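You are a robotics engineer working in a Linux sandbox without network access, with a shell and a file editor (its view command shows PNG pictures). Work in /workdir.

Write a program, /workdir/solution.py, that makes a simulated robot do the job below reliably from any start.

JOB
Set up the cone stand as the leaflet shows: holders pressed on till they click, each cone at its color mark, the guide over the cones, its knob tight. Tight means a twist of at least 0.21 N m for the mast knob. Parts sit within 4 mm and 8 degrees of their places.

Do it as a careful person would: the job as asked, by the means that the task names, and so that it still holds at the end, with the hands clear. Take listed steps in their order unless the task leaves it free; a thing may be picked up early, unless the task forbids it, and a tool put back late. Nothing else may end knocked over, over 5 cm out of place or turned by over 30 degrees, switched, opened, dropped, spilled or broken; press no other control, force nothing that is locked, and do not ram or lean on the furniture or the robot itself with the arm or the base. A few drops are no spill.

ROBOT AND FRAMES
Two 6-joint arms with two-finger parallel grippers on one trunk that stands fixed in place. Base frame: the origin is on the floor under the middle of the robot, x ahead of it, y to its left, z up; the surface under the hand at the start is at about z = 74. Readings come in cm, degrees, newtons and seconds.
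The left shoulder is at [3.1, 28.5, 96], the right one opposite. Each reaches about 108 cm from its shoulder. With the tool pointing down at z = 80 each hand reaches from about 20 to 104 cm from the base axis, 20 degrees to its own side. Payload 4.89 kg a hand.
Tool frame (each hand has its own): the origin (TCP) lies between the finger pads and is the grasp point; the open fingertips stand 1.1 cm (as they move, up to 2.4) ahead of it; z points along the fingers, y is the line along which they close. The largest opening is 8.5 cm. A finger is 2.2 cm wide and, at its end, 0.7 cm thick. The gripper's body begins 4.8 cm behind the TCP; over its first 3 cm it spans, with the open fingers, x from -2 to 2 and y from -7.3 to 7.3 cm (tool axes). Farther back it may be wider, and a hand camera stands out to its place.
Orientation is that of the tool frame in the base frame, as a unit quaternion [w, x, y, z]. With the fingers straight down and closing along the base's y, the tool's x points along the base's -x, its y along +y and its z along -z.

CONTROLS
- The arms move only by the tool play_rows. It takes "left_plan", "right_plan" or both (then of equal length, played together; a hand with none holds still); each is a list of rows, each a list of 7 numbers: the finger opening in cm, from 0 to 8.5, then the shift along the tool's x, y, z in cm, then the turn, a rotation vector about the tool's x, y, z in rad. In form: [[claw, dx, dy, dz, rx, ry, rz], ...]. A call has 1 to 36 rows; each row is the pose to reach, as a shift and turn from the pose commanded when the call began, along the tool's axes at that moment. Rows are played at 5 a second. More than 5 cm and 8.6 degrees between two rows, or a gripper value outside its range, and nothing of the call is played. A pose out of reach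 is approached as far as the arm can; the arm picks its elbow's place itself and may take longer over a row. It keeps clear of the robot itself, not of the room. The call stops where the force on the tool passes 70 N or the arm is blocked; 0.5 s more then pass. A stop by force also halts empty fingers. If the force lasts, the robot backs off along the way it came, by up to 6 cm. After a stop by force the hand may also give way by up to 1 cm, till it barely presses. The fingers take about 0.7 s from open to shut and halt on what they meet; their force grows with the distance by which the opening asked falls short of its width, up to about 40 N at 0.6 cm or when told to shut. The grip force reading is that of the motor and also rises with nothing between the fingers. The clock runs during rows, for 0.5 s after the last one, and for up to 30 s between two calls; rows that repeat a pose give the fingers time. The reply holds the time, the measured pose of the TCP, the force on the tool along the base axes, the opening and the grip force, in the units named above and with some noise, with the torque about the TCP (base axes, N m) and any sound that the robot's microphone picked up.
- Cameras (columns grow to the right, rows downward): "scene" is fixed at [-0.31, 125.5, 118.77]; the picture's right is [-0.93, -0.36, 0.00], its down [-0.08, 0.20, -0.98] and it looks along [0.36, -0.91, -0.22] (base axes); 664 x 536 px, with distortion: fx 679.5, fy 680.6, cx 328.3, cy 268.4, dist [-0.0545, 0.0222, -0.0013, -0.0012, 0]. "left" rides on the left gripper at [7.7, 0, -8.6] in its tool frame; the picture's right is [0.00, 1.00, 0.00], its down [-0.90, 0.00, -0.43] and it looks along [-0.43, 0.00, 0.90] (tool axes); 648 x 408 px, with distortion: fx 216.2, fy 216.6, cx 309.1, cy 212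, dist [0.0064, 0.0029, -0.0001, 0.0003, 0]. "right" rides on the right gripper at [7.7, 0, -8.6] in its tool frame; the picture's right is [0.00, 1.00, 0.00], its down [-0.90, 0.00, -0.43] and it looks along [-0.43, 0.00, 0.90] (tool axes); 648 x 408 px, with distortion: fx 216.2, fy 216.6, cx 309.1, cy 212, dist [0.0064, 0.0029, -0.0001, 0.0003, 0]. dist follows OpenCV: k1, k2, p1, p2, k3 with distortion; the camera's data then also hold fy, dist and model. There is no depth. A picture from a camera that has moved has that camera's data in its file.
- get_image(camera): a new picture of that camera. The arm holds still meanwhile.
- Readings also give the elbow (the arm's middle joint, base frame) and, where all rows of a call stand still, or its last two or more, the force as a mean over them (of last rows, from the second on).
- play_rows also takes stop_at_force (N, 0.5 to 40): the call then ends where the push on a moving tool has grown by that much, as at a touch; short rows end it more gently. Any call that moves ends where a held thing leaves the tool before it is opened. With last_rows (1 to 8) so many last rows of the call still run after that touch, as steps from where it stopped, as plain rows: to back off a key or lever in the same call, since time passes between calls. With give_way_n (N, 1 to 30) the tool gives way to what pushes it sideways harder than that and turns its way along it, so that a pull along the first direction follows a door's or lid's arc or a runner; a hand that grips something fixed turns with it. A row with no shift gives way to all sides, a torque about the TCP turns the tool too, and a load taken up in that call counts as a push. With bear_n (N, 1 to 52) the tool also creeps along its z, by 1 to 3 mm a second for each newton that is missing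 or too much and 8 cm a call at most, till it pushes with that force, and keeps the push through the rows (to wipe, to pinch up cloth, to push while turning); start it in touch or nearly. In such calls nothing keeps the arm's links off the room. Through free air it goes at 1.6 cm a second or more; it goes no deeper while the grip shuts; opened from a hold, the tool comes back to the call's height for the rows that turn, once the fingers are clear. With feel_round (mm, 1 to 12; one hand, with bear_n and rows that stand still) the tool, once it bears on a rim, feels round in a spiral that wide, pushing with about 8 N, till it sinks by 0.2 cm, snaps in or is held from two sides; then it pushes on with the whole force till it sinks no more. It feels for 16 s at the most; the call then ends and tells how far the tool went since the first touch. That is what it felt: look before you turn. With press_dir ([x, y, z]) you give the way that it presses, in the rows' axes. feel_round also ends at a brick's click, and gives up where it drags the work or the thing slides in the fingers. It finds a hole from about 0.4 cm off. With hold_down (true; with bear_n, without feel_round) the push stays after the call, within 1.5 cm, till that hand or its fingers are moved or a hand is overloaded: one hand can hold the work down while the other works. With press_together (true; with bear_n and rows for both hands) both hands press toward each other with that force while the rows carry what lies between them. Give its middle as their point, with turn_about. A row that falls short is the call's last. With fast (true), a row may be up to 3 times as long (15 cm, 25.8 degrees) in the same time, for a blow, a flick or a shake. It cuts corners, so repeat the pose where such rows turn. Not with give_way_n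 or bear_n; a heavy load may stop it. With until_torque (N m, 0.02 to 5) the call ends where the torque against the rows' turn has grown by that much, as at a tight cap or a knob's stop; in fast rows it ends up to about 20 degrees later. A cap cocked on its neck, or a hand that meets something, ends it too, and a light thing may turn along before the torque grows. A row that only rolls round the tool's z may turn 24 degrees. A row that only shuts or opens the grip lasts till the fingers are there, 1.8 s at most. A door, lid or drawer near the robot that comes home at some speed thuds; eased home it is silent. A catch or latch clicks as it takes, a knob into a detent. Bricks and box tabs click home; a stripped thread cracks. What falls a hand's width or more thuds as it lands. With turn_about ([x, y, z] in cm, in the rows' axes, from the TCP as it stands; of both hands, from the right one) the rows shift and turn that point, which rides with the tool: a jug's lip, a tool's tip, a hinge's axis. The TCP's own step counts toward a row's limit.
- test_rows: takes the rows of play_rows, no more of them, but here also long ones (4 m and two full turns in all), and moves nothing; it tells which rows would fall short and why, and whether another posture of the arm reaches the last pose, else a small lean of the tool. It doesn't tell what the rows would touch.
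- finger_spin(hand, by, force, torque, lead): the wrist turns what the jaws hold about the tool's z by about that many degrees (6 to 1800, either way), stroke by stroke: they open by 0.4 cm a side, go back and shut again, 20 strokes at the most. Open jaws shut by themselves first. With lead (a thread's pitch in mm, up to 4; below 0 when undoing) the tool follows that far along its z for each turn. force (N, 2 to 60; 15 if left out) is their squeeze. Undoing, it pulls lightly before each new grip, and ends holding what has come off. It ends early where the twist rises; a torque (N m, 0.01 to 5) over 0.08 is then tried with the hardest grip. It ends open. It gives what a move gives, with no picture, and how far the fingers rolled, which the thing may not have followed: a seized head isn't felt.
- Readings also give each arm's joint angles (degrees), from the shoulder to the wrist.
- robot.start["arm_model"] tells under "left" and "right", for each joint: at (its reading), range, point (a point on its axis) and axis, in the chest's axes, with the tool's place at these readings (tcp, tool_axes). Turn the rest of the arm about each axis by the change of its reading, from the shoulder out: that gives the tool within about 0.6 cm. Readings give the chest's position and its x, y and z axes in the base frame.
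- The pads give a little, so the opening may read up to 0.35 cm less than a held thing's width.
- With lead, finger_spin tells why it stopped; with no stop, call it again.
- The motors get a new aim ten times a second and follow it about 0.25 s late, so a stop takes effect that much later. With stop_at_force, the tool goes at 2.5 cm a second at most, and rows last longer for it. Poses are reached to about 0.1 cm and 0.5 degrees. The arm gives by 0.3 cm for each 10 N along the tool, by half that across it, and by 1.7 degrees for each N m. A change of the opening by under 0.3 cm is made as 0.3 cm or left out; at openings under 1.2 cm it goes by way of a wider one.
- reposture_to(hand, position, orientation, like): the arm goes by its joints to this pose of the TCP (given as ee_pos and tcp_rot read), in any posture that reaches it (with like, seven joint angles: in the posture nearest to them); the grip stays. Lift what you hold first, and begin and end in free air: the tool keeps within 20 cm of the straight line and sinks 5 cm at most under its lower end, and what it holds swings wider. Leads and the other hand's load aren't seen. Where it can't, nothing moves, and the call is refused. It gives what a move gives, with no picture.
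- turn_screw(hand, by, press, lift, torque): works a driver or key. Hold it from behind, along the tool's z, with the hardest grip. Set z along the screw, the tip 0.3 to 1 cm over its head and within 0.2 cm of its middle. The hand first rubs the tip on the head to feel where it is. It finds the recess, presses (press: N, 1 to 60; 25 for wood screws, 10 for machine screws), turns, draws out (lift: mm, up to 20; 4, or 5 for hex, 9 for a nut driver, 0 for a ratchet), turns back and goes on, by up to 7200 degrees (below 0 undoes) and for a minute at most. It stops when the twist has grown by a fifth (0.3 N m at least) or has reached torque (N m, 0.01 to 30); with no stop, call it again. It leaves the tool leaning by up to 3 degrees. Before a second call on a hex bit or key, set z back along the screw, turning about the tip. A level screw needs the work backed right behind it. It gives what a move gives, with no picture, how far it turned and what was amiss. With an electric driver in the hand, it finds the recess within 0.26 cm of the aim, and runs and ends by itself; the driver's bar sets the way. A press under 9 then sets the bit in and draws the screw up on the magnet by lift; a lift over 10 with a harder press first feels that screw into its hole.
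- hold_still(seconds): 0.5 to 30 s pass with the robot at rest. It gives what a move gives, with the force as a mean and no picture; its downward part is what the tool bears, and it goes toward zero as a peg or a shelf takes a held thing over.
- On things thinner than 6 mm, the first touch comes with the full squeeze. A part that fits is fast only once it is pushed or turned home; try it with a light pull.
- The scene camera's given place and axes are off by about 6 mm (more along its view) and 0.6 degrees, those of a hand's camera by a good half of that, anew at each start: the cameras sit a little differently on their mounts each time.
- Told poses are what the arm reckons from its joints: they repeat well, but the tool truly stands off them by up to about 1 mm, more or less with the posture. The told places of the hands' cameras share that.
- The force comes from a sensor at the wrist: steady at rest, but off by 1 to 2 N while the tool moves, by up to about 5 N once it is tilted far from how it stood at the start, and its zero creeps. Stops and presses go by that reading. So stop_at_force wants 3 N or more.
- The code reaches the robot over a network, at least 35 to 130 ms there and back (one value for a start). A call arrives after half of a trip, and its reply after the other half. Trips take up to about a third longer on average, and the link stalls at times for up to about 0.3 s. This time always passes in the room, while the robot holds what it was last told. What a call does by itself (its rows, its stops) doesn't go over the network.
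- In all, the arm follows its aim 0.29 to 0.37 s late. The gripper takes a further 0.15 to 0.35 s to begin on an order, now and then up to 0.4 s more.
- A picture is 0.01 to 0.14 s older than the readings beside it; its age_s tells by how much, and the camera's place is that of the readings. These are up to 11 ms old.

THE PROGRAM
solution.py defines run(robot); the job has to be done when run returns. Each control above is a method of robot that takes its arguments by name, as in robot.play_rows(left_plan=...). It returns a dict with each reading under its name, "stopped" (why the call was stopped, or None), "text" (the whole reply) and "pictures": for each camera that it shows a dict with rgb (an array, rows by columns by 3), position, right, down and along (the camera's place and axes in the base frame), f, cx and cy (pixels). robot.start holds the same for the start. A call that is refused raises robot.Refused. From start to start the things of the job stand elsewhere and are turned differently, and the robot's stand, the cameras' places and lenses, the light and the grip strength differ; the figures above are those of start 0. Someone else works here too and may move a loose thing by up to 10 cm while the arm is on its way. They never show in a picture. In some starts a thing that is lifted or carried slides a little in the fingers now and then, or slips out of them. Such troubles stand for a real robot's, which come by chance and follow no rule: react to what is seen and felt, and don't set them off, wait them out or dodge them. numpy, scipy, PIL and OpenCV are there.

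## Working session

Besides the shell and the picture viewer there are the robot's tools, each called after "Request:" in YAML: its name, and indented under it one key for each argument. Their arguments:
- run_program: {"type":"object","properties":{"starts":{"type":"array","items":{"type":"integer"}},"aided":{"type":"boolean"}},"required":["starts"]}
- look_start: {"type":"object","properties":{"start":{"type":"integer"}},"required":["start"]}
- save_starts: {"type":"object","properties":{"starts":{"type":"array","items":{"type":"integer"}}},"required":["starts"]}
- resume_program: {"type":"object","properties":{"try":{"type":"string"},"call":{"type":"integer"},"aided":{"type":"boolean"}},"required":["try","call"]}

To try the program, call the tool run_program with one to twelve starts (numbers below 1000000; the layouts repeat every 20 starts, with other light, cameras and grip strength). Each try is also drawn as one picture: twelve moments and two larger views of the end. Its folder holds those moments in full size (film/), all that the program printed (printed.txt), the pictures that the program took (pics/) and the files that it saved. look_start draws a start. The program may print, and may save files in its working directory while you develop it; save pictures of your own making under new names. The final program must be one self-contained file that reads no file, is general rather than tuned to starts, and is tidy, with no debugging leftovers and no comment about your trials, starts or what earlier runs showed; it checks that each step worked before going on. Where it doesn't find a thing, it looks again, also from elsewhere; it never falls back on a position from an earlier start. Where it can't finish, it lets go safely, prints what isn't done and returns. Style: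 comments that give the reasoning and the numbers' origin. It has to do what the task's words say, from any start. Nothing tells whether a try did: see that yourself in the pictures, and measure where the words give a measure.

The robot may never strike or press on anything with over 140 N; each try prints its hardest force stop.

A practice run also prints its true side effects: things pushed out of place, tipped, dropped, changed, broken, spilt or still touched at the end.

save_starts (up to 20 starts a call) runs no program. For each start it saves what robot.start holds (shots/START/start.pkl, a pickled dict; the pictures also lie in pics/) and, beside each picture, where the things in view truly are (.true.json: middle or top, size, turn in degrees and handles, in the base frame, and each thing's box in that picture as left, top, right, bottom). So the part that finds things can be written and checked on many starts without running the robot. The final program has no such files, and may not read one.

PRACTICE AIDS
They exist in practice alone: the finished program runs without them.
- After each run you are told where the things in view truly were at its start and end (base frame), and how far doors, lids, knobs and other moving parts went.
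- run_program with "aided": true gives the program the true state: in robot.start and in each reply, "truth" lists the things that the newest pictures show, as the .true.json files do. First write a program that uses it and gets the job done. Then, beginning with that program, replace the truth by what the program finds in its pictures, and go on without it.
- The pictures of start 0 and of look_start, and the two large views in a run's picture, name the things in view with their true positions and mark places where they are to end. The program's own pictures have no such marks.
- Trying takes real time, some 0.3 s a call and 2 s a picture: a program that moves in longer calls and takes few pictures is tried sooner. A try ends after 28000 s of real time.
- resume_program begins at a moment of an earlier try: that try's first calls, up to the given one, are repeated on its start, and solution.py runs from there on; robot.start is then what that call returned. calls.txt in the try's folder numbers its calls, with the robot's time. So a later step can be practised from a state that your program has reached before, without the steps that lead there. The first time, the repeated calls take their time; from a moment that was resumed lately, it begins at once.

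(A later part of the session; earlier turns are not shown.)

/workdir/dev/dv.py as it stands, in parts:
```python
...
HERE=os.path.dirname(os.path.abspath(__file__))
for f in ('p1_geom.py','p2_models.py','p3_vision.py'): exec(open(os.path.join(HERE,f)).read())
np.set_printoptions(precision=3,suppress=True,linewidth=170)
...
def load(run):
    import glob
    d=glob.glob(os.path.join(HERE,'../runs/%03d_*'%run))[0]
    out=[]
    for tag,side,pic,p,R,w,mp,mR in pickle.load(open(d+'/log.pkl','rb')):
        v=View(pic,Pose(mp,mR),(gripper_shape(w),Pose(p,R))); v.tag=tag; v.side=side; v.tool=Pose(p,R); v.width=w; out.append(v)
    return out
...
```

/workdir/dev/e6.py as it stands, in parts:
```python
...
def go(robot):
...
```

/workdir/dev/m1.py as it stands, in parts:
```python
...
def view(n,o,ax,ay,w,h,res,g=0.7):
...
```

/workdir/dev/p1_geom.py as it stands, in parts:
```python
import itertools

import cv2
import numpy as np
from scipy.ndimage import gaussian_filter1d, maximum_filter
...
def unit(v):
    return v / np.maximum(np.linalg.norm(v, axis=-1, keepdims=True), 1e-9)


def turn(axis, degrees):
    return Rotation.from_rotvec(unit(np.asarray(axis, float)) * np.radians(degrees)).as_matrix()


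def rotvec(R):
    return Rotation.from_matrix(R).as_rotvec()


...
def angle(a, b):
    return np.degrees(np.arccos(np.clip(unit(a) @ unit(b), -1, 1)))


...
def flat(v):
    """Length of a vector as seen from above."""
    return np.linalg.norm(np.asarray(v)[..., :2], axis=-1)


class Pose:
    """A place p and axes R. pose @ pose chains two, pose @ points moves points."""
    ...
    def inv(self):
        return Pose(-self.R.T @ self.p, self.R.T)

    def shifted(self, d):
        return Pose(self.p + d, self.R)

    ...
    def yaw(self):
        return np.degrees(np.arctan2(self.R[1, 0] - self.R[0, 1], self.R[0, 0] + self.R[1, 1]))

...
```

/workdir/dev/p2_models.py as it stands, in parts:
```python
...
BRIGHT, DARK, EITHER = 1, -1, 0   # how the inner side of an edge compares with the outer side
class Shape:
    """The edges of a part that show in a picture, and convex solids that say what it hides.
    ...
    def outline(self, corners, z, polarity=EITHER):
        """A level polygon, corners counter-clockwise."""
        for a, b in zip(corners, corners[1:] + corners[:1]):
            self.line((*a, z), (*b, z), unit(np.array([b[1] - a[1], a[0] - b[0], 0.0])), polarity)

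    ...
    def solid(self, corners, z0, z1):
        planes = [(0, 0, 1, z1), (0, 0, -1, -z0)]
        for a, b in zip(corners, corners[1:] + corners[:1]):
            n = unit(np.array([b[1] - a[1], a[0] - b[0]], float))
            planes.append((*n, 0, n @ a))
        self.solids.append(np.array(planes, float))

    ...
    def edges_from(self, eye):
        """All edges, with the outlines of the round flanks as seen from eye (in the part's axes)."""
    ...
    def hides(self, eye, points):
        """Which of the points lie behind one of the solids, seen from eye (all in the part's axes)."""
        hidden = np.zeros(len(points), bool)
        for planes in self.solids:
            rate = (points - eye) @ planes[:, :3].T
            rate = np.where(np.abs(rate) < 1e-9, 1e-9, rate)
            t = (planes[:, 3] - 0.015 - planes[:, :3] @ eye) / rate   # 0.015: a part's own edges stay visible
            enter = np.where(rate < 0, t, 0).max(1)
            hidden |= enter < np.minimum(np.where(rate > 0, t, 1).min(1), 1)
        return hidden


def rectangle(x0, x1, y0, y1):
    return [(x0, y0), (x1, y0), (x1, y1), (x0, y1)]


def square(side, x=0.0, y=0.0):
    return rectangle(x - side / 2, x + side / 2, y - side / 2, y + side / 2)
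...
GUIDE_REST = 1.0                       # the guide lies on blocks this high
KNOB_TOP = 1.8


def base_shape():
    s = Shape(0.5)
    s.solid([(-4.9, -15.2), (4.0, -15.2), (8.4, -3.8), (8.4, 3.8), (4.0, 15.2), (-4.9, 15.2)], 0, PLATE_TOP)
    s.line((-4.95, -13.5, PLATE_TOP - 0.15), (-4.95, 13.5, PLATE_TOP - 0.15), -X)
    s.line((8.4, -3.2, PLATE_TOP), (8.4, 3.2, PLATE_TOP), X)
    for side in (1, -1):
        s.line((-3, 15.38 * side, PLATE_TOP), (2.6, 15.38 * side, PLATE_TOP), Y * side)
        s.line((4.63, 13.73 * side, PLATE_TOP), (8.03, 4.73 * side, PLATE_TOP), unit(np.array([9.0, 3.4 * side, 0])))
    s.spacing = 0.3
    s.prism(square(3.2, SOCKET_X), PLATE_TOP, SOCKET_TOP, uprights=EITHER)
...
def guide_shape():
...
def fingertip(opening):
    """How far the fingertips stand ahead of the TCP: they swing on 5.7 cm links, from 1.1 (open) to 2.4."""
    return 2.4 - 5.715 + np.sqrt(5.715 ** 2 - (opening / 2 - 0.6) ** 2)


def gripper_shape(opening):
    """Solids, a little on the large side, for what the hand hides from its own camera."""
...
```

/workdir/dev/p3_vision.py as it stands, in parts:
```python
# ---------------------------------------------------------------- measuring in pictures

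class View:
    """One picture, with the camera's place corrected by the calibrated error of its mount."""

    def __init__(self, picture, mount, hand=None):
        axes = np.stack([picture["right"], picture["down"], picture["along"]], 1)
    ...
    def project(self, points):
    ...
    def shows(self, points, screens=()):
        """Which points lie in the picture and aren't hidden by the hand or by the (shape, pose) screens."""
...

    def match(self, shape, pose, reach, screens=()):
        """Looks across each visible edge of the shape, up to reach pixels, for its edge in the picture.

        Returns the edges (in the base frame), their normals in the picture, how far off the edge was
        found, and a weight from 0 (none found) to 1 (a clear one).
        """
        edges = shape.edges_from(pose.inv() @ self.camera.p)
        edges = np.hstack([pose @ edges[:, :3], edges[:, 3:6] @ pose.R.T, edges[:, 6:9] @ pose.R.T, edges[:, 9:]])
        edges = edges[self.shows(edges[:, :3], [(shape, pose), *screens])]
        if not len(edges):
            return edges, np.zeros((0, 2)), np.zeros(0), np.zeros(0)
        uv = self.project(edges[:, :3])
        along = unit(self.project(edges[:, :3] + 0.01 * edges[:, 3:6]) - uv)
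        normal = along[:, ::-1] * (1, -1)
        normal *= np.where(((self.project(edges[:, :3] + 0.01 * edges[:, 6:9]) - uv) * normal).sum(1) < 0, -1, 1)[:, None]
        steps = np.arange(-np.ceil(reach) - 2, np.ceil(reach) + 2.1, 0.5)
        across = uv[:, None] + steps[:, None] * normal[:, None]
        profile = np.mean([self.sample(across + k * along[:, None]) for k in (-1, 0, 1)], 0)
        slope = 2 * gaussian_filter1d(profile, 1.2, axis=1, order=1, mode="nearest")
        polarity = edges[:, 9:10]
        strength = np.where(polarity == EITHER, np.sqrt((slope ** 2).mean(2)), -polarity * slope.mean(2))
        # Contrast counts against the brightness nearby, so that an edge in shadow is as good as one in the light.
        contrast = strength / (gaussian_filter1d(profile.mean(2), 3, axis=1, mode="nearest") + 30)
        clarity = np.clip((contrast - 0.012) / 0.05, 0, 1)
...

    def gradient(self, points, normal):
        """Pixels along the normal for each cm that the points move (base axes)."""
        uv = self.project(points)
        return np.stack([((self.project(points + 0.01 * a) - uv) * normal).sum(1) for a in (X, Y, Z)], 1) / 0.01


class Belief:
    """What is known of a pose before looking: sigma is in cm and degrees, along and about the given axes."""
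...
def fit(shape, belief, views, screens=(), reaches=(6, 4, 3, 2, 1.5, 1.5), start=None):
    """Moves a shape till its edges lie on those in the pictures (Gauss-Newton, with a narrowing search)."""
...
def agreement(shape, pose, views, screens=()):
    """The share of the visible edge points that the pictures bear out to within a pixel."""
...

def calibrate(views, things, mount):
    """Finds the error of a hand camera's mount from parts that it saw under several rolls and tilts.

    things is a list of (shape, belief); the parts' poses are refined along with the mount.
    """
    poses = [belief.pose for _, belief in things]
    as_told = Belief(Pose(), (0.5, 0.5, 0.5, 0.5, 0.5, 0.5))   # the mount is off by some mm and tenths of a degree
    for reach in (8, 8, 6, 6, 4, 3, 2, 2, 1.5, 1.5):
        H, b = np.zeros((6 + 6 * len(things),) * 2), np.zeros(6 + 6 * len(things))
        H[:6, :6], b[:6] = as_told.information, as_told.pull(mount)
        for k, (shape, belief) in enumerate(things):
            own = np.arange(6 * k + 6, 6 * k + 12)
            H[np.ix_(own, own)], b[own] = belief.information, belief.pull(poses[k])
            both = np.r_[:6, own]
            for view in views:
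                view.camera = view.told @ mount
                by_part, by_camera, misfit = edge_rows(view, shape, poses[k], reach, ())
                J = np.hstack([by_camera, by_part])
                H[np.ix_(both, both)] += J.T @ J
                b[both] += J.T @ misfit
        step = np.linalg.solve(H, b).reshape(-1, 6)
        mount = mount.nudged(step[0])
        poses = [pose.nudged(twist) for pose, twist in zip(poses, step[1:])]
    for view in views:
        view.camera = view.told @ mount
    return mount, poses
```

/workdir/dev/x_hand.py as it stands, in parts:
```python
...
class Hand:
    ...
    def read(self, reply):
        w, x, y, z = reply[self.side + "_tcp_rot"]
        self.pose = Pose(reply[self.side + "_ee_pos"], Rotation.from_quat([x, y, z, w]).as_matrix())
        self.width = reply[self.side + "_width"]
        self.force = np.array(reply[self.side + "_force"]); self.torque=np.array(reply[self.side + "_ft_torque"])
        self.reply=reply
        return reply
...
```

View /tmp/a.png

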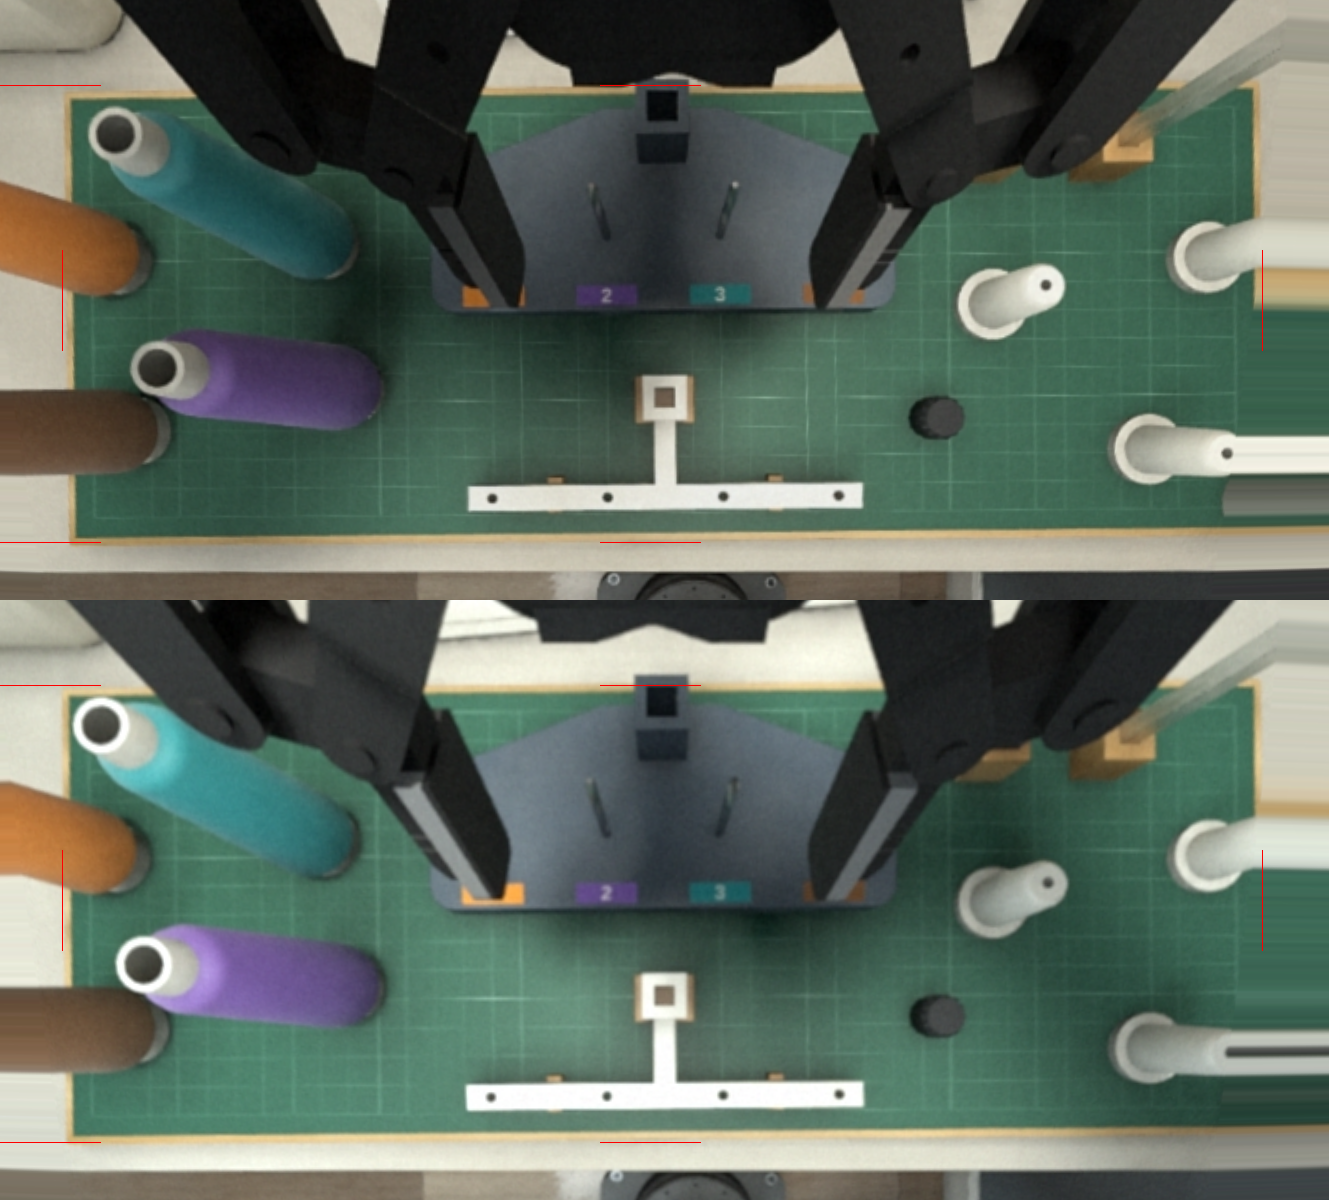

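```bash
cd /workdir/dev; python3 - <<'EOF'
s=open('p1_geom.py').read()
s=s.replace("import itertools\n\nimport cv2","import itertools\nfrom functools import cached_property\n\nimport cv2")
open('p1_geom.py','w').write(s)
s=open('p2_models.py').read()
s=s.replace('''        return hidden


def rectangle''','''        return hidden

    def gap(self, points):
        """How far the points lie outside the solids; near corners this errs on the small side."""
        return np.min([(points @ planes[:, :3].T - planes[:, 3]).max(1) for planes in self.solids], 0)


def rectangle''')
s=s.replace('''KNOB_TOP = 1.8

''','''KNOB_TOP = 1.8
BOARD_HALF, BOARD_THICK = np.array([16.0, 42.0]), 0.9


def board_shape():
    """The board that the kit is laid out on: a dark mat in a pale rim, 0.6 cm wide. Its origin is on top."""
    s, (x, y) = Shape(1.5), BOARD_HALF
    s.solid(rectangle(-x, x, -y, y), -BOARD_THICK, 0)
    s.outline(rectangle(0.6 - x, x - 0.6, 0.6 - y, y - 0.6), 0, DARK)
    return s

''')
open('p2_models.py','w').write(s)
s=open('p3_vision.py').read()
old=s[s.index("    def match(self"):s.index("        steps = np.arange(-np.ceil(reach)")]
new='''    def edges(self, shape, pose, screens=()):
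        """The shape's visible edges (base frame), and their places, directions and outward normals in the picture."""
        edges = shape.edges_from(pose.inv() @ self.camera.p)
        edges = np.hstack([pose @ edges[:, :3], edges[:, 3:6] @ pose.R.T, edges[:, 6:9] @ pose.R.T, edges[:, 9:]])
        edges = edges[self.shows(edges[:, :3], [(shape, pose), *screens])]
        uv = self.project(edges[:, :3])
        along = unit(self.project(edges[:, :3] + 0.01 * edges[:, 3:6]) - uv)
        outward = self.project(edges[:, :3] + 0.01 * edges[:, 6:9]) - uv
        normal = along[:, ::-1] * (1, -1)
        return edges, uv, along, normal * np.where((outward * normal).sum(1) < 0, -1, 1)[:, None]

    def match(self, shape, pose, reach, screens=()):
        """Looks across each visible edge of the shape, up to reach pixels, for its edge in the picture.

        Returns the edges, their normals in the picture, how far off the edge was found, and a weight
        from 0 (none found) to 1 (a clear one).
        """
        edges, uv, along, normal = self.edges(shape, pose, screens)
        if not len(edges):
            return edges, normal, np.zeros(0), np.zeros(0)
'''
s=s.replace(old,new)
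s=s.replace('''    def gradient(self, points, normal):''','''    @cached_property
    def edge_maps(self):
        """How clear an edge lies within 2 px of each pixel (0 to 255), by [polarity matters, its normal's direction]."""
        smooth = cv2.GaussianBlur(self.rgb, (0, 0), 0.8)
        du, dv = cv2.Sobel(smooth, -1, 1, 0, scale=1 / 8), cv2.Sobel(smooth, -1, 0, 1, scale=1 / 8)
        level = cv2.GaussianBlur(smooth.mean(2), (0, 0), 1.5) + 30
        steepest = np.sqrt((du ** 2 + dv ** 2).mean(2))
        maps = np.zeros((2, DIRECTIONS, *level.shape), np.uint8)
        for k in range(DIRECTIONS):
            a = 2 * np.pi * k / DIRECTIONS
            slope = du * float(np.cos(a)) + dv * float(np.sin(a))
            either = np.sqrt((slope ** 2).mean(2))
            for matters, strength in enumerate((either, -slope.mean(2))):
                clarity = np.clip((strength / level - 0.012) / 0.06, 0, 1) * (either > 0.92 * steepest)
                maps[matters, k] = 255 * cv2.GaussianBlur(cv2.dilate(clarity, np.ones((3, 3))), (0, 0), 0.8)
        return maps

    def votes(self, shape, pose, shifts, screens=()):
        """For each shift of the pose the sum of clarity along the shape's edges, and how many points that sums."""
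        edges, _, _, normal = self.edges(shape, pose, screens)
        keep = np.linspace(0, len(edges) - 1, min(len(edges), 80)).astype(int)
        edges, normal = edges[keep], normal[keep] * np.where(edges[keep, 9:10] == DARK, -1, 1)
        direction = np.round(np.arctan2(normal[:, 1], normal[:, 0]) / (2 * np.pi) * DIRECTIONS).astype(int) % DIRECTIONS
        uv = np.round(self.project(edges[:, :3] + shifts[:, None])).astype(int)
        u, v = np.moveaxis(np.clip(uv, 0, np.array(self.rgb.shape[1::-1]) - 1), -1, 0)
        return self.edge_maps[(edges[:, 9] != EITHER).astype(int), direction, v, u].sum(1) / 255, len(edges)

    def gradient(self, points, normal):''')
s=s.replace('''# ---------------------------------------------------------------- measuring in pictures

''','''# ---------------------------------------------------------------- measuring in pictures

DIRECTIONS = 16   # into which edges are sorted for the search


''')
s=s.replace('''def calibrate(views''','''def search(shape, ways, middle, half, views, screens=(), count=3):
    """The likeliest poses of a shape that rests in one of the ways (poses) within half (x, y) of middle."""
    nearest = min(np.linalg.norm(view.camera.p - middle) / view.focal[0] for view in views)
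    step, n = 3 * nearest, 12   # 3 px, as edge_maps forgives 2; what is visible is worked out once for n by n places
    shifts = step * (np.array([(i, j, 0) for i in range(n) for j in range(n)]) - (n - 1) / 2 * (X + Y))
    tiles = [step * n * (np.arange(k) - (k - 1) / 2) for k in np.ceil(2 * np.array(half) / (step * n)).astype(int)]
    found = []
    for way, x, y in itertools.product(ways, *tiles):
        pose = way.shifted(middle + (x, y, 0))
        sums, counts = zip(*(view.votes(shape, pose, shifts, screens) for view in views))
        scores = sum(sums) / max(sum(counts), 30 * len(views))
        found += [(scores[k], pose.shifted(shifts[k])) for k in np.argsort(-scores)[:12]]
    best = []
    for _, pose in sorted(found, key=lambda item: -item[0]):
        if len(best) < count and all(flat(pose.p - other.p) > 1 or angle(pose.up, other.up) > 15 for other in best):
            best.append(pose)
    return best


def calibrate(views''')
open('p3_vision.py','w').write(s)
EOF
cat > t1.py <<'EOF'
exec(open('dv.py').read())
import json,time
def truth(s):
    th={}
    for c in ['scene','left','right']:
        for t in json.load(open(f'../shots/{s}/pics/000_{c}.true.json'))['things']: th[(t['name'],tuple(t['centre']))]=t
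    return list(th.values())
B,BA,G=board_shape(),base_shape(),guide_shape()
for s in range(20):
    d=pickle.load(open(f'../shots/{s}/start.pkl','rb')); T={t['name']:t for t in truth(s)}
    for side in ('left','right'):
        w,x,y,z=d[side+'_tcp_rot']; tool=Pose(d[side+'_ee_pos'],Rotation.from_quat([x,y,z,w]).as_matrix())
        v=View(d['pictures'][side],Pose(),(gripper_shape(8.5),tool)); t0=time.time()
        c=search(B,[Pose((0,0,0),turn(Z,a)) for a in np.arange(-6,6.1,1.5)],np.array([60,0,74.9]),(22,25),[v],count=4)
        f=[fit(B,Belief(p,(1,1,.4,.3,.3,1)),[v]) for p in c]; a=[agreement(B,p,[v]) for p in f]; k=np.argmax(a); b=f[k]; t1=time.time()
        out=f"{s} {side[0]} board {b.p-[*T['cone stand board']['centre'][:2],74.9]} {b.yaw:.1f} {np.round(a,2)} {t1-t0:.1f}s"
        for nm,S,off,zz in(('cone stand base',BA,-1.75,0),('thread guide',G,2.9,1)):
            c=search(S,[Pose((0,0,zz),turn(Z,b.yaw+a)) for a in np.arange(-6,6.1,3)],b.p,(16,20),[v],count=3)
            f=[fit(S,Belief(p,(1,1,.4,.3,.3,2)),[v]) for p in c]; a=[agreement(S,p,[v]) for p in f]; k=np.argmax(a)
            out+=f" | {f[k].p[:2]-[off,0]-T[nm]['centre'][:2]} {np.round(a,2)}"
        print(out,f"{time.time()-t1:.1f}s")
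EOF
python3 t1.py
```

```text
0 l board [  0.715 -22.058  -0.46 ] 0.5 [0.8  0.71 0.66 0.7 ] 1.0s | [ 0.479 -8.049] [0.54 0.45 0.22] | [ -2.801 -32.747] [0.35 0.35 0.27] 0.6s
0 r board [0.276 0.058 0.042] 0.5 [0.87 0.86 0.73 0.72] 0.6s | [0.221 0.231] [0.74 0.17 0.23] | [0.213 0.023] [0.74 0.67 0.58] 0.4s
1 l board [-0.146 -0.393  0.001] -0.4 [0.96 0.91 0.75 0.89] 0.9s | [-0.135 -0.078] [0.81 0.46 0.47] | [ 0.033 -0.024] [0.82 0.38 0.09] 0.7s
1 r board [-0.005 -0.129 -0.006] -0.1 [0.88 0.65 0.67 0.68] 0.6s | [-0.007 -0.046] [0.73 0.39 0.25] | [-0.804 13.164] [0. 0. 0.] 0.4s
2 l board [ 0.062 -0.058 -0.138] 0.8 [0.87 0.87 0.69 0.64] 0.7s | [ 0.032 -0.112] [0.89 0.53 0.53] | [0.051 0.066] [0.89 0.49 0.45] 0.7s
2 r board [-0.157  0.243 -0.371] 0.7 [0.9  0.78 0.84 0.84] 0.8s | [-0.084  0.381] [0.82 0.6  0.61] | [-0.182  0.408] [0.81 0.81 0.34] 0.6s
3 l board [-0.56  -0.012  0.315] 0.4 [0.8  0.75 0.72 0.69] 0.9s | [-0.583 -0.069] [0.9  0.32 0.53] | [-0.571  0.018] [0.9  0.51 0.58] 0.8s
3 r board [ 0.315  0.124 -1.035] 0.5 [0.86 0.42 0.79 0.35] 0.6s | [0.418 0.3  ] [0.82 0.81 0.26] | [0.336 0.128] [0.87 0.53 0.52] 0.6s
4 l board [-0.095  0.549 -0.019] 0.2 [0.94 0.91 0.87 0.73] 0.7s | [-0.102  0.163] [0.87 0.57 0.47] | [-0.123  0.202] [0.83 0.21 0.47] 0.7s
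4 r board [0.125 0.375 0.017] 0.2 [0.93 0.65 0.69 0.66] 0.7s | [0.09  0.418] [0.81 0.54 0.49] | [-6.59  -5.809] [0.61 0.54 0.55] 0.5s
5 l board [-0.247  0.4    0.038] -1.1 [0.94 0.74 0.87 0.76] 0.7s | [-0.064  0.451] [0.81 0.48 0.43] | [0.085 0.482] [0.87 0.24 0.3 ] 0.7s
5 r board [ 0.521  0.003 -0.006] -1.1 [0.93 0.83 0.64 0.62] 0.9s | [0.595 0.119] [0.77 0.52 0.53] | [ 0.898 -0.824] [0.69 0.23 0.29] 0.5s
6 l board [-33.787 -20.185   0.005] 0.4 [0.81 0.73 0.84 0.68] 0.8s | [-19.953  -5.754] [0.33 0.33 0.4 ] | [-19.765  -5.135] [0.26 0.14 0.12] 0.3s
6 r board [-34.332  -6.544  -0.012] 0.1 [0.99 0.87 0.87 0.86] 0.6s | [-24.354 -12.437] [0.22 0.26 0.29] | [-16.371 -27.742] [0.25 0.26 0.22] 0.4s
7 l board [-34.476  -4.102   0.002] -0.1 [0.88 0.89 0.85 0.87] 0.9s | [-42.38    8.803] [0. 0. 0.] | [-19.471 -15.366] [0.   0.34 0.  ] 0.5s
7 r board [-35.445  -4.256   0.01 ] 0.3 [0.88 0.85 0.82 0.69] 0.8s | [-25.338  -3.76 ] [0.33 0.34 0.34] | [-28.256 -24.56 ] [0.23 0.28 0.22] 0.5s
8 l board [0.056 0.122 0.061] -0.8 [0.88 0.81 0.7  0.76] 0.8s | [-0.071  0.055] [0.88 0.54 0.56] | [0.022 0.035] [0.93 0.54 0.49] 0.9s
8 r board [0.071 0.073 0.011] -0.4 [0.87 0.59 0.76 0.56] 0.6s | [-0.382  0.333] [0.76 0.51 0.2 ] | [12.854  7.326] [0.38 0.11 0.35] 0.4s
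9 l board [-0.103 -0.281  0.458] -1.4 [0.82 0.69 0.73 0.78] 1.1s | [-0.181 -0.265] [0.89 0.42 0.61] | [-0.112 -0.283] [0.84 0.44 0.46] 1.0s
9 r board [ 0.175 -0.372  0.156] -1.2 [0.49 0.82 0.82 0.62] 0.7s | [ 0.055 -0.339] [0.91 0.91 0.38] | [ 0.152 -0.462] [0.81 0.8  0.45] 0.6s
10 l board [ 0.004 -0.407 -0.36 ] 0.3 [0.85 0.67 0.85 0.79] 1.0s | [-0.062 -0.388] [0.9  0.36 0.33] | [-0.05  -0.269] [0.78 0.27 0.37] 0.9s
10 r board [-33.923  -5.202  -0.001] -0.2 [0.94 0.91 0.99 0.92] 0.8s | [-31.475  -9.13 ] [0.19 0.15 0.26] | [-15.993  -7.626] [0.54 0.41 0.42] 0.3s
11 l board [ 0.137 -0.495 -0.618] 0.6 [0.74 0.7  0.79 0.63] 0.9s | [ 0.118 -0.459] [0.87 0.36 0.39] | [ 0.131 -0.334] [0.8  0.29 0.4 ] 0.9s
11 r board [-0.302  0.018 -0.406] 0.6 [0.87 0.83 0.73 0.66] 0.6s | [-0.238  0.133] [0.77 0.58 0.38] | [-0.305 -0.158] [0.59 0.83 0.66] 0.6s
12 l board [-0.171 -0.156 -0.329] 0.1 [0.86 0.72 0.66 0.77] 1.1s | [-0.168 -0.17 ] [0.88 0.44 0.41] | [-0.16  -0.176] [0.93 0.54 0.52] 1.3s
12 r board [ 0.215 -0.211 -0.114] -0.0 [0.88 0.73 0.75 0.71] 0.7s | [ 0.219 -0.114] [0.79 0.38 0.26] | [ 0.225 -0.31 ] [0.79 0.58 0.58] 0.6s
13 l board [-0.384 -0.39   0.411] 0.5 [0.83 0.81 0.68 0.67] 0.8s | [-0.377 -0.375] [0.91 0.41 0.45] | [-0.386 -0.301] [0.94 0.54 0.53] 0.9s
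13 r board [-0.185 -0.703 -0.228] 0.1 [0.88 0.74 0.73 0.74] 0.8s | [-0.112 -0.567] [0.81 0.79 0.54] | [-0.173 -0.54 ] [0.92 0.51 0.5 ] 0.7s
14 l board [ 0.201 -0.268  0.26 ] 0.1 [0.77 0.66 0.69 0.67] 1.0s | [ 0.188 -0.39 ] [0.86 0.49 0.48] | [ 0.155 -0.266] [0.87 0.49 0.47] 0.9s
14 r board [-0.11   0.097  0.446] 0.2 [0.89 0.76 0.76 0.83] 0.6s | [-0.005  0.232] [0.81 0.8  0.43] | [-0.128  0.086] [0.87 0.44 0.49] 0.6s
15 l board [-0.536 -0.11  -0.035] -0.1 [0.88 0.7  0.7  0.76] 0.8s | [-0.516 -0.197] [0.87 0.53 0.61] | [-0.562 -0.119] [0.79 0.39 0.27] 0.6s
15 r board [-34.221 -11.081   0.   ] -0.1 [0.99 0.89 0.89 0.9 ] 0.6s | [-20.22    3.713] [0.33 0.18 0.3 ] | [-11.214 -28.033] [0.28 0.21 0.22] 0.4s
16 l board [-34.173   4.301   0.029] 0.3 [0.84 0.83 0.84 0.83] 0.8s | [-41.611  18.316] [0. 0. 0.] | [-19.226 -14.386] [0.   0.27 0.23] 0.5s
16 r board [-33.988  -7.398  -0.012] 0.1 [0.93 0.93 0.88 0.82] 0.7s | [-22.673  13.943] [0.16 0.26 0.18] | [-20.698 -13.061] [0.16 0.18 0.29] 0.3s
17 l board [ 0.141 -0.499 -0.151] 0.3 [0.82 0.69 0.75 0.67] 0.8s | [ 0.045 -0.517] [0.87 0.53 0.51] | [ 0.14  -0.425] [0.93 0.55 0.49] 0.9s
17 r board [-0.086  0.07   0.053] 0.3 [0.89 0.83 0.72 0.77] 0.8s | [-0.175  0.242] [0.83 0.83 0.47] | [-0.113  0.051] [0.69 0.68 0.93] 0.6s
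18 l board [-34.534  13.587   0.031] -0.1 [0.92 0.93 0.93 0.96] 0.8s | [-35.301  19.304] [0.4  0.28 0.26] | [-10.996  -4.903] [0.18 0.16 0.18] 0.4s
18 r board [-0.363 -0.392 -0.005] -0.1 [0.87 0.87 0.72 0.74] 0.8s | [-0.643 -0.477] [0.82 0.55 0.07] | [-0.462 -0.369] [0.72 0.6  0.34] 0.6s
19 l board [-34.132  25.55   -0.014] -0.1 [0.83 0.92 0.81 0.82] 1.0s | [-42.008  11.524] [0.26 0.16 0.16] | [-23.18   12.492] [0.16 0.1  0.21] 0.5s
19 r board [-34.398  -8.683   0.001] -0.5 [0.96 0.89 0.88 0.89] 0.6s | [-24.843  -3.968] [0.27 0.21 0.26] | [-18.168 -22.177] [0.24 0.24 0.21] 0.5s
```

```bash
cd /workdir; df -h /workdir | tail -1; ls runs/007_start0/pics | head -5; cat runs/007_start0/pics/$(ls runs/007_start0/pics | grep json | head -1) | head -c 900; echo; head -30 runs/007_start0/calls.txt; python3 -c "
import pickle
d=pickle.load(open('shots/0/start.pkl','rb')); print(d.keys()); print(d['arm_model']['left']); print(d['pictures']['left'].keys())"; grep -n -i "snap" runs/007_start0/printed.txt | head -3 | cut -c1-400; tail -32 runs/009_start0/printed.txt | cut -c1-330
```

```text
/dev/vda        252G  1.7G   80G   2% /
000_left.json
000_left.png
000_right.json
000_right.png
000_scene.json
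{"position": [45.44, 18.01, 110.84], "right": [0.0004, 1.0, -0.0006], "down": [0.9025, -0.0002, 0.4305], "along": [0.4305, -0.0007, -0.9025], "f": 216.2, "cx": 309.1, "cy": 212.0, "fy": 216.6, "dist": [0.0064, 0.0029, -0.0001, 0.0003, 0], "model": "radial", "age_s": 0.023}
1 1.8 s play_rows
2 3.6 s play_rows
3 3.6 s get_image
4 6.9 s play_rows
5 6.9 s get_image
6 11.9 s play_rows
7 12.0 s get_image
8 15.2 s play_rows
9 15.3 s get_image
10 17.5 s play_rows
11 17.6 s get_image
12 21.2 s play_rows
13 25.0 s play_rows
14 25.1 s get_image
15 28.2 s play_rows
16 28.3 s get_image
17 33.5 s play_rows
18 33.6 s get_image
19 37.0 s play_rows
20 37.1 s get_image
21 39.3 s play_rows
22 39.4 s get_image
23 41.5 s play_rows
24 44.1 s play_rows
25 45.9 s play_rows
26 46.1 s get_image
27 47.7 s play_rows
28 47.8 s get_image
29 49.4 s play_rows
30 50.8 s play_rows
dict_keys(['stopped', 'text', 'time_s', 'left_ee_pos', 'left_tcp_rot', 'left_force', 'left_ft_torque', 'left_width', 'left_finger_force', 'left_joint angles', 'left_elbow', 'right_ee_pos', 'right_tcp_rot', 'right_force', 'right_ft_torque', 'right_width', 'right_finger_force', 'right_joint angles', 'right_elbow', 'chest position', 'chest axes', 'pictures', 'arm_model'])
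{'at': [12.29, 5.06, 0.0, 102.58, 107.65, 89.97, 12.27], 'range': [[-170.0, 170.0], [-95.0, 112.0], [0.0, 0.0], [2.0, 164.0], [-66.0, 273.0], [-170.0, 170.0], [-175.0, 175.0]], 'point': [[6.0, 42.0, 0.0], [3.06, 28.52, 0.0], [3.06, 28.52, 0.0], [9.51, 40.52, 42.33], [46.01, 32.56, 30.46], [43.31, 20.16, 30.46], [53.08, 18.02, 20.46]], 'axis': [[0.0, 0.0, -1.0], [0.2129, 0.9771, 0.0], [0.0, 0.0, 0.0], [0.2129, 0.9771, 0.0], [-0.2129, -0.9771, 0.0], [0.9771, -0.2129, 0.0003], [-0.0002, 0.0006, 1.0]], 'slides': [False, False, False, False, False, False, False], 'tcp': [53.09, 18.01, 6.26], 'tool_axes': [[-1.0, 0.0003, -0.0002], [0.0003, 1.0, -0.0006], [0.0002, -0.0006, -1.0]]}
dict_keys(['position', 'right', 'down', 'along', 'f', 'cx', 'cy', 'fy', 'dist', 'model', 'age_s', 'rgb'])
58:  bear: t=144.3 p=[60.96 -4.56 80.17] f=[-6.9 -3.9 22.4] tq=[-0.04  0.19  0.01] w=3.19 ff=39.5 ['heard: snap']
rod (-0.25, 0, 0) err [-0.04   0.042] sunk 0.03 [0.3 0.  0.8] True
  feel: t=258.8 p=[ 67.15   6.58 105.31] f=[-0.3 -0.1  7.2] tq=[ 0.02  0.12 -0.01] w=1.2 ff=39.8 ['the right tool went since the first touch: [0.1, -0.05, -0.01]']
   sunk 0.04 at [-0.15  -0.027]
rod (0, 0, 4) err [-0.033 -0.07 ] sunk 0.02 [0.1 0.1 0.9] True
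  feel: t=280.1 p=[ 67.42   6.96 102.32] f=[-0.2 -0.5  1.1] tq=[0.03 0.01 0.  ] w=1.2 ff=40.2 ['the right tool went since the first touch: [0.11, 0.46, -2.99]', 'stopped in row 3 (right hand): it sank and bears again, or is held from two sides; the commanded pose is now the measured one']
   sunk 3.03 at [0.123 0.175]
rod (0, 0, 0.1) err [-0.009 -0.017] sunk 1.17 [ 0.4  0.  -0.9] False
  home: t=286.4 p=[ 67.31   6.68 102.32] f=[ 0.1 -0.2  3.5] tq=[0.   0.09 0.01] w=1.2 ff=39.6 []
  above seat [-0.005  0.044 -0.027]
rod in [ 0.003  0.008 -0.005] [ 0.134 -0.094  0.962] 0.5986271323042855
guide hover [50.062  6.545 75.985] 0.43722463863774036 0.8779095841267579
guide at [50.061  6.559 75.985] 0.4713558695446982 0.7188498855691119 tcp [50.09  6.53 78.6 ]
  shut: t=300.7 p=[50.09  6.53 78.6 ] f=[0. 0. 0.] tq=[-0.03 -0.01  0.01] w=2.81 ff=39.7 []
  lift: t=302.1 p=[50.1   6.53 82.55] f=[-0.1 -0.3 -1.4] tq=[ 0.03 -0.02  0.  ] w=2.81 ff=39.8 []
guide (0, 0, 0) err [0.   0.03] sunk 1.21 [ 0.   0.1 -0.6] False
guide (0.1, 0, 0) err [0.005 0.001] sunk 1.21 [ 0.1 -0.3 -0.6] False
guide (0, 0.1, 0) err [0.02  0.081] sunk -0.02 [-0.1 -0.3  0.9] True
  feel: t=340.0 p=[ 67.34   6.87 104.43] f=[-0.1 -0.3  7.3] tq=[-0.07  0.03  0.01] w=2.81 ff=39.5 ['the right tool went since the first touch: [0.06, 0.1, 0.0]']
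   sunk 0.01 at [0.091 0.256]
guide (0, -0.2, 0) err [-0.015 -0.008] sunk -0.02 [0.2 0.1 0.6] True
  feel: t=362.3 p=[ 67.22   6.53 104.42] f=[-0.1  0.   7.1] tq=[0.05 0.   0.01] w=2.81 ff=39.8 ['the right tool went since the first touch: [-0.04, 0.11, -0.01]']
   sunk 0.02 at [-0.039 -0.068]
guide (-0.25, 0, 0) err [ 0.026 -0.019] sunk -0.03 [ 0.4 -0.1  0.6] True
  feel: t=383.4 p=[ 67.07   6.69 104.43] f=[ 0.3 -0.1  7.2] tq=[-0.05 -0.06  0.  ] w=2.81 ff=39.5 ['the right tool went since the first touch: [0.01, 0.08, -0.01]']
   sunk 0.01 at [-0.178  0.087]
guide (0, 0, 4) err [-0.095  0.035] sunk -0.01 [ 0.5 -0.1  0.7] True
  feel: t=406.8 p=[ 67.25   6.67 104.42] f=[ 0.5 -0.1  7.3] tq=[-0.01 -0.03  0.01] w=2.81 ff=39.9 ['the right tool went since the first touch: [0.05, -0.03, -0.01]']
   sunk 0.02 at [0.021 0.046]
guide (0, 0, 0.1) err [ 0.016 -0.034] sunk 1.17 [ 0.5 -0.2 -0.5] False
  home: t=412.1 p=[ 67.22   6.55 102.4 ] f=[ 0.3 -0.4  7.1] tq=[-0.02  0.19  0.01] w=2.81 ff=39.8 []
  above seat [-0.044 -0.063  0.065]
guide in [0.042 0.073 0.002] [ 0.071 -0.059  1.826] 0.17615391560684954
```

```bash
cd /workdir/dev; grep -E "^(holder|mast|rod)|feel|sunk|home|bear|unload" ../runs/009_start0/printed.txt | cut -c1-200 | head -48
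```

```text
holder hover [ 56.628 -16.104  74.995] -0.00029466346122312666 0.6860280857169488
holder at [ 56.584 -16.094  74.998] 0.0006609068776381938 0.6342056697230009 tcp [ 56.61 -16.15  78.6 ]
holder (0, 0, 0) err [0.071 0.054] sunk 1.20 [-0.5 -0.1  0. ] False
holder (0.1, 0, 0) err [-0.109  0.044] sunk 1.15 [-0.1 -0.3 -0.4] False
holder (0, 0.2, 0) err [-0.009 -0.016] sunk 1.17 [ 0.  -0.7  0.3] False
holder (-0.3, 0, 0) err [0.021 0.034] sunk 0.19 [ 0.5 -0.2 -0.6] True
  feel: t=85.2 p=[60.94 -4.61 82.63] f=[-0.2 -0.3  1.3] tq=[0.01 0.02 0.01] w=3.17 ff=39.0 ['the right tool went since the first touch: [0.11, 0.02, -2.25]', 'stopped in row 3 (right hand): it sank an
   sunk 3.56 at [-0.072  0.112]
holder (0, 0, 1) err [0.    0.009] sunk 0.45 [-0.1 -0.3 -0.7] True
  feel: t=96.3 p=[60.96 -4.59 81.76] f=[0.3 0.1 1.7] tq=[0.03 0.05 0.  ] w=3.17 ff=38.2 ['the right tool went since the first touch: [-0.01, 0.05, -0.84]', 'stopped in row 3 (right hand): it sank and 
   sunk 4.43 at [-0.06   0.089]
  home: t=97.5 p=[60.94 -4.61 81.34] f=[ 0.3 -0.5 -7.2] tq=[ 0.03 -0.02  0.  ] w=3.17 ff=38.4 ["stopped in row 3 (right hand): the force on the tool changed by as much as was asked; the commanded pose
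  bear: t=102.3 p=[60.96 -4.55 80.22] f=[-8.4 -1.5 26.1] tq=[-0.07  0.26  0.17] w=3.17 ff=38.3 ['heard: snap']
  unload: t=103.3 p=[60.96 -4.55 80.23] f=[-3.7  0.8  8.7] tq=[0.01 0.17 0.15] w=3.17 ff=38.1 []
mast hover [ 66.79  -15.344  74.978] 1.0893675883272365 0.8228236995888855
mast at [ 66.836 -15.307  74.966] 1.4019533054787119 0.789319369625685 tcp [ 66.8  -15.33  87.98]
mast (0, 0, 0) err [-0.056  0.03 ] sunk 1.18 [-0.2 -0.2 -0.7] False
mast (0.1, 0, 0) err [-0.006 -0.05 ] sunk 1.15 [-1.   1.2  0.4] False
mast (0, 0.1, 0) err [-0.016 -0.05 ] sunk 1.18 [ 0.3 -0.4 -0.8] False
mast (0, -0.2, 0) err [-0.026 -0.06 ] sunk 0.02 [-0.2 -0.2  0.9] True
  feel: t=153.7 p=[67.28  6.85 89.59] f=[ 0.1 -0.5  1.3] tq=[-0.01  0.06  0.  ] w=1.8 ff=39.6 ['the right tool went since the first touch: [0.0, 0.39, -2.99]', 'stopped in row 3 (right hand): it sank 
   sunk 3.02 at [-0.068  0.124]
mast (-0.25, 0, 0) err [ 0.036 -0.013] sunk 1.22 [1.1 0.6 0. ] False
mast (0, 0, 4) err [-0.022 -0.011] sunk 0.02 [-0.2 -0.4  0.5] True
  feel: t=173.1 p=[67.13  6.67 89.58] f=[0.3 0.1 1.4] tq=[-0.03  0.02  0.01] w=1.8 ff=39.2 ['the right tool went since the first touch: [-0.16, 0.05, -2.99]', 'stopped in row 3 (right hand): it sank a
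   sunk 3.03 at [-0.14   0.075]
mast (0, 0, 0.1) err [-0.016  0.025] sunk 1.16 [-1.2  0.3  0.1] False
  home: t=179.6 p=[67.31  6.63 89.57] f=[-4.3  0.5  5.9] tq=[0.11 0.44 0.04] w=1.8 ff=39.5 []
mast in [-0.084 -0.003 -0.009] [-0.014  0.18   0.925] 0.7132691726007618
rod hover [ 66.881 -23.339  74.983] 0.19577679007486007 0.7155688300617958
rod at [ 66.887 -23.318  74.978] 0.2572081436050017 0.74164109825779 tcp [ 66.9  -23.35  89.75]
rod (0, 0, 0) err [ 0.089 -0.037] sunk 1.16 [ 0.2  0.  -0.5] False
rod (0.1, 0, 0) err [0.049 0.073] sunk 1.23 [ 0.4 -0.2 -0.5] False
rod (0, 0.1, 0) err [-0.029  0.003] sunk 1.19 [ 0.1 -0.3 -0.4] False
rod (0, -0.2, 0) err [0.028 0.023] sunk 0.02 [ 0.3 -0.2  0.8] True
  feel: t=235.3 p=[ 67.37   6.39 105.3 ] f=[-0.5  0.1  7.8] tq=[-0.05  0.09  0.01] w=1.2 ff=40.2 ['the right tool went since the first touch: [0.08, -0.01, -0.02]']
   sunk 0.05 at [ 0.1   -0.247]
rod (-0.25, 0, 0) err [-0.04   0.042] sunk 0.03 [0.3 0.  0.8] True
  feel: t=258.8 p=[ 67.15   6.58 105.31] f=[-0.3 -0.1  7.2] tq=[ 0.02  0.12 -0.01] w=1.2 ff=39.8 ['the right tool went since the first touch: [0.1, -0.05, -0.01]']
   sunk 0.04 at [-0.15  -0.027]
rod (0, 0, 4) err [-0.033 -0.07 ] sunk 0.02 [0.1 0.1 0.9] True
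  feel: t=280.1 p=[ 67.42   6.96 102.32] f=[-0.2 -0.5  1.1] tq=[0.03 0.01 0.  ] w=1.2 ff=40.2 ['the right tool went since the first touch: [0.11, 0.46, -2.99]', 'stopped in row 3 (right hand): it sank
   sunk 3.03 at [0.123 0.175]
rod (0, 0, 0.1) err [-0.009 -0.017] sunk 1.17 [ 0.4  0.  -0.9] False
  home: t=286.4 p=[ 67.31   6.68 102.32] f=[ 0.1 -0.2  3.5] tq=[0.   0.09 0.01] w=1.2 ff=39.6 []
rod in [ 0.003  0.008 -0.005] [ 0.134 -0.094  0.962] 0.5986271323042855
guide (0, 0, 0) err [0.   0.03] sunk 1.21 [ 0.   0.1 -0.6] False
guide (0.1, 0, 0) err [0.005 0.001] sunk 1.21 [ 0.1 -0.3 -0.6] False
```

```bash
cd /workdir/dev; cat > p4_hand.py <<'EOF'
# ---------------------------------------------------------------- the hands

DOWN = np.diag([-1.0, 1.0, -1.0])   # fingers straight down, the camera on the robot's side


class Trouble(Exception):
    """A step didn't work out; the text says what was seen or felt."""


def tool_axes(yaw=0.0, lean=0.0):
    """Fingers down, their tips leaning away from the camera by lean, all turned about the vertical by yaw."""
    return turn(Z, yaw) @ turn(Y, -lean) @ DOWN


def heading(tool):
    return Pose(R=tool.R @ DOWN).yaw


def line(a, b, step, turn_step=8.0):
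    """Tool poses from a (left out) to b. The wrist rolls by way of heading 0, never through its stop."""
    roll = heading(b) - heading(a)
    rest = Rotation.from_matrix(a.R.T @ turn(Z, -roll) @ b.R)
    n = int(np.ceil(max(np.linalg.norm(b.p - a.p) / step, (abs(roll) + np.degrees(rest.magnitude())) / turn_step, 1)))
    return [Pose(a.p + t * (b.p - a.p), turn(Z, t * roll) @ a.R @ Rotation.from_rotvec(t * rest.as_rotvec()).as_matrix())
            for t in np.arange(1, n + 1) / n]


def hand_balls(opening):
    """Balls (x, y, z, radius in the tool frame) that enclose the fingers, the body, the camera and the wrist."""
    tip, w = fingertip(opening), opening / 2
    balls = [(0, 0, -8, 4.2), (0, 0, -12, 4.5), (0, 0, -17, 5.0), (0, 0, -24.2, 6.5),
             (8.2, 0, -9.7, 3.2), (4.5, 0, -12, 2.5), (-4.5, 0, -12, 2.0)]
    for s in (1, -1):
        balls += [(x, s * (w + y), tip, 0.05) for x in (-1.1, 0, 1.1) for y in (0, 0.7)]
        balls += [(x, s * (w + 0.4), tip - z, 0.7) for x in (-0.6, 0.6) for z in (0.9, 1.8)]
        balls += [(0, s * (w + 0.7), tip - 3, 1.4), (0, s * (w + 1.3), tip - 5, 2.0), (0, s * (w + 1.0), -6, 2.3)]
    return np.array(balls, float)


class Hand:
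    """One arm with its gripper and camera. Poses are in a frame that both hands agree on."""

    def __init__(self, robot, side):
        self.robot, self.side = robot, side
        self.outward = 1 if side == "left" else -1
        self.shoulder = np.add(robot.start["chest position"], robot.start["arm_model"][side]["point"][0])
        self.mount = Pose()          # the error of the camera's mount
        self.bias = np.zeros(3)      # what this arm reads more than the common frame
        self.opening = 8.5
        self.read(robot.start)

    def read(self, reply):
        w, x, y, z = reply[self.side + "_tcp_rot"]
        self.pose = Pose(reply[self.side + "_ee_pos"] - self.bias, Rotation.from_quat([x, y, z, w]).as_matrix())
        self.width = reply[self.side + "_width"]
        self.force, self.torque = np.array(reply[self.side + "_force"]), np.array(reply[self.side + "_ft_torque"])
        self.stopped, self.text = reply["stopped"], reply["text"]

    def wrist(self, tool):
        """The middle of the joint that ends the forearm, and the share of the arm's length that it takes.

        From arm_model: the last two axes meet 24.2 behind the TCP, 13.4 inward of the arm's plane and
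        10 from that joint; upper arm and forearm are 81.7 together.
        """
        w = tool.p - 24.2 * tool.up - self.shoulder
        bearing = np.arctan2(w[1], w[0]) + self.outward * np.arcsin(min(13.4 / flat(w), 1))
        across = np.array([-np.sin(bearing), np.cos(bearing), 0])
        joint = w + 10 * unit(np.cross(across, tool.up)) - (w @ across) * across
        rolled_too_far = abs(heading(tool) - np.degrees(bearing)) > 160   # the roll's stops are at 175
        return self.shoulder + joint, np.inf if rolled_too_far else np.linalg.norm(joint) / 81.7

    def reaches(self, *tools):
        """Whether the elbow stays bent by 25 degrees or more; straighter, the arm no longer moves finely."""
        return all(self.wrist(tool)[1] < 0.975 for tool in tools)

    def play(self, tools, **options):
        """Goes through the tool poses, till the end or a stop."""
        per_call = 36 if abs(heading(tools[-1]) - heading(self.pose)) < 150 else 18   # rotation vectors end at 180
        for first in range(0, len(tools), per_call):
            steps = [self.pose.inv() @ tool for tool in tools[first:first + per_call]]
            rows = [[float(v) for v in (self.opening, *step.p, *rotvec(step.R))] for step in steps]
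            self.read(self.robot.play_rows(**{self.side + "_plan": rows}, **options))
            if self.stopped:
                return

    def move(self, goal, step=3.5):
        """A straight move through what should be free air."""
        self.play(line(self.pose, goal, step) + [goal])
        if self.stopped or np.linalg.norm(self.pose.p - goal.p) > 1:
            raise Trouble(f"the {self.side} hand didn't get where it was sent ({self.stopped or 'it fell short'})")

    def settle(self, goal, point):
        """Moves till a point (tool frame) is within 0.4 mm of its aim; one move leaves up to 1 mm."""
        for _ in range(4):
            self.move(goal, 2)
            if flat(self.pose @ point - goal @ point) < 0.04:
                return

    def feel(self, shift, force):
        """Moves by shift or till the push has grown by force."""
        self.play(line(self.pose, self.pose.shifted(shift), 0.4), stop_at_force=force)

    def press(self, direction, force, seconds):
        self.play([self.pose] * int(5 * seconds), bear_n=force, press_dir=[float(v) for v in direction @ self.pose.R])

    def relax(self, free):
        """Gives way till the force is that of free air, so that the hand doesn't spring when it lets go."""
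        for _ in range(5):
            load = self.force - free
            if np.linalg.norm(load) < 2.5:
                return
            along = load @ self.pose.up * self.pose.up   # the arm gives 0.03 cm/N along the tool, half of that across
            self.play(line(self.pose, self.pose.shifted(0.02 * (load + along)), 1))

    def jaws(self, opening):
        self.opening = opening
        self.play([self.pose] * 2)

    def look(self):
        picture = dict(self.robot.get_image(camera=self.side)["pictures"][self.side])
        picture["position"] = picture["position"] - self.bias
        return View(picture, self.mount, (gripper_shape(self.width), self.pose))


EOF
```

```text
(no output)
```

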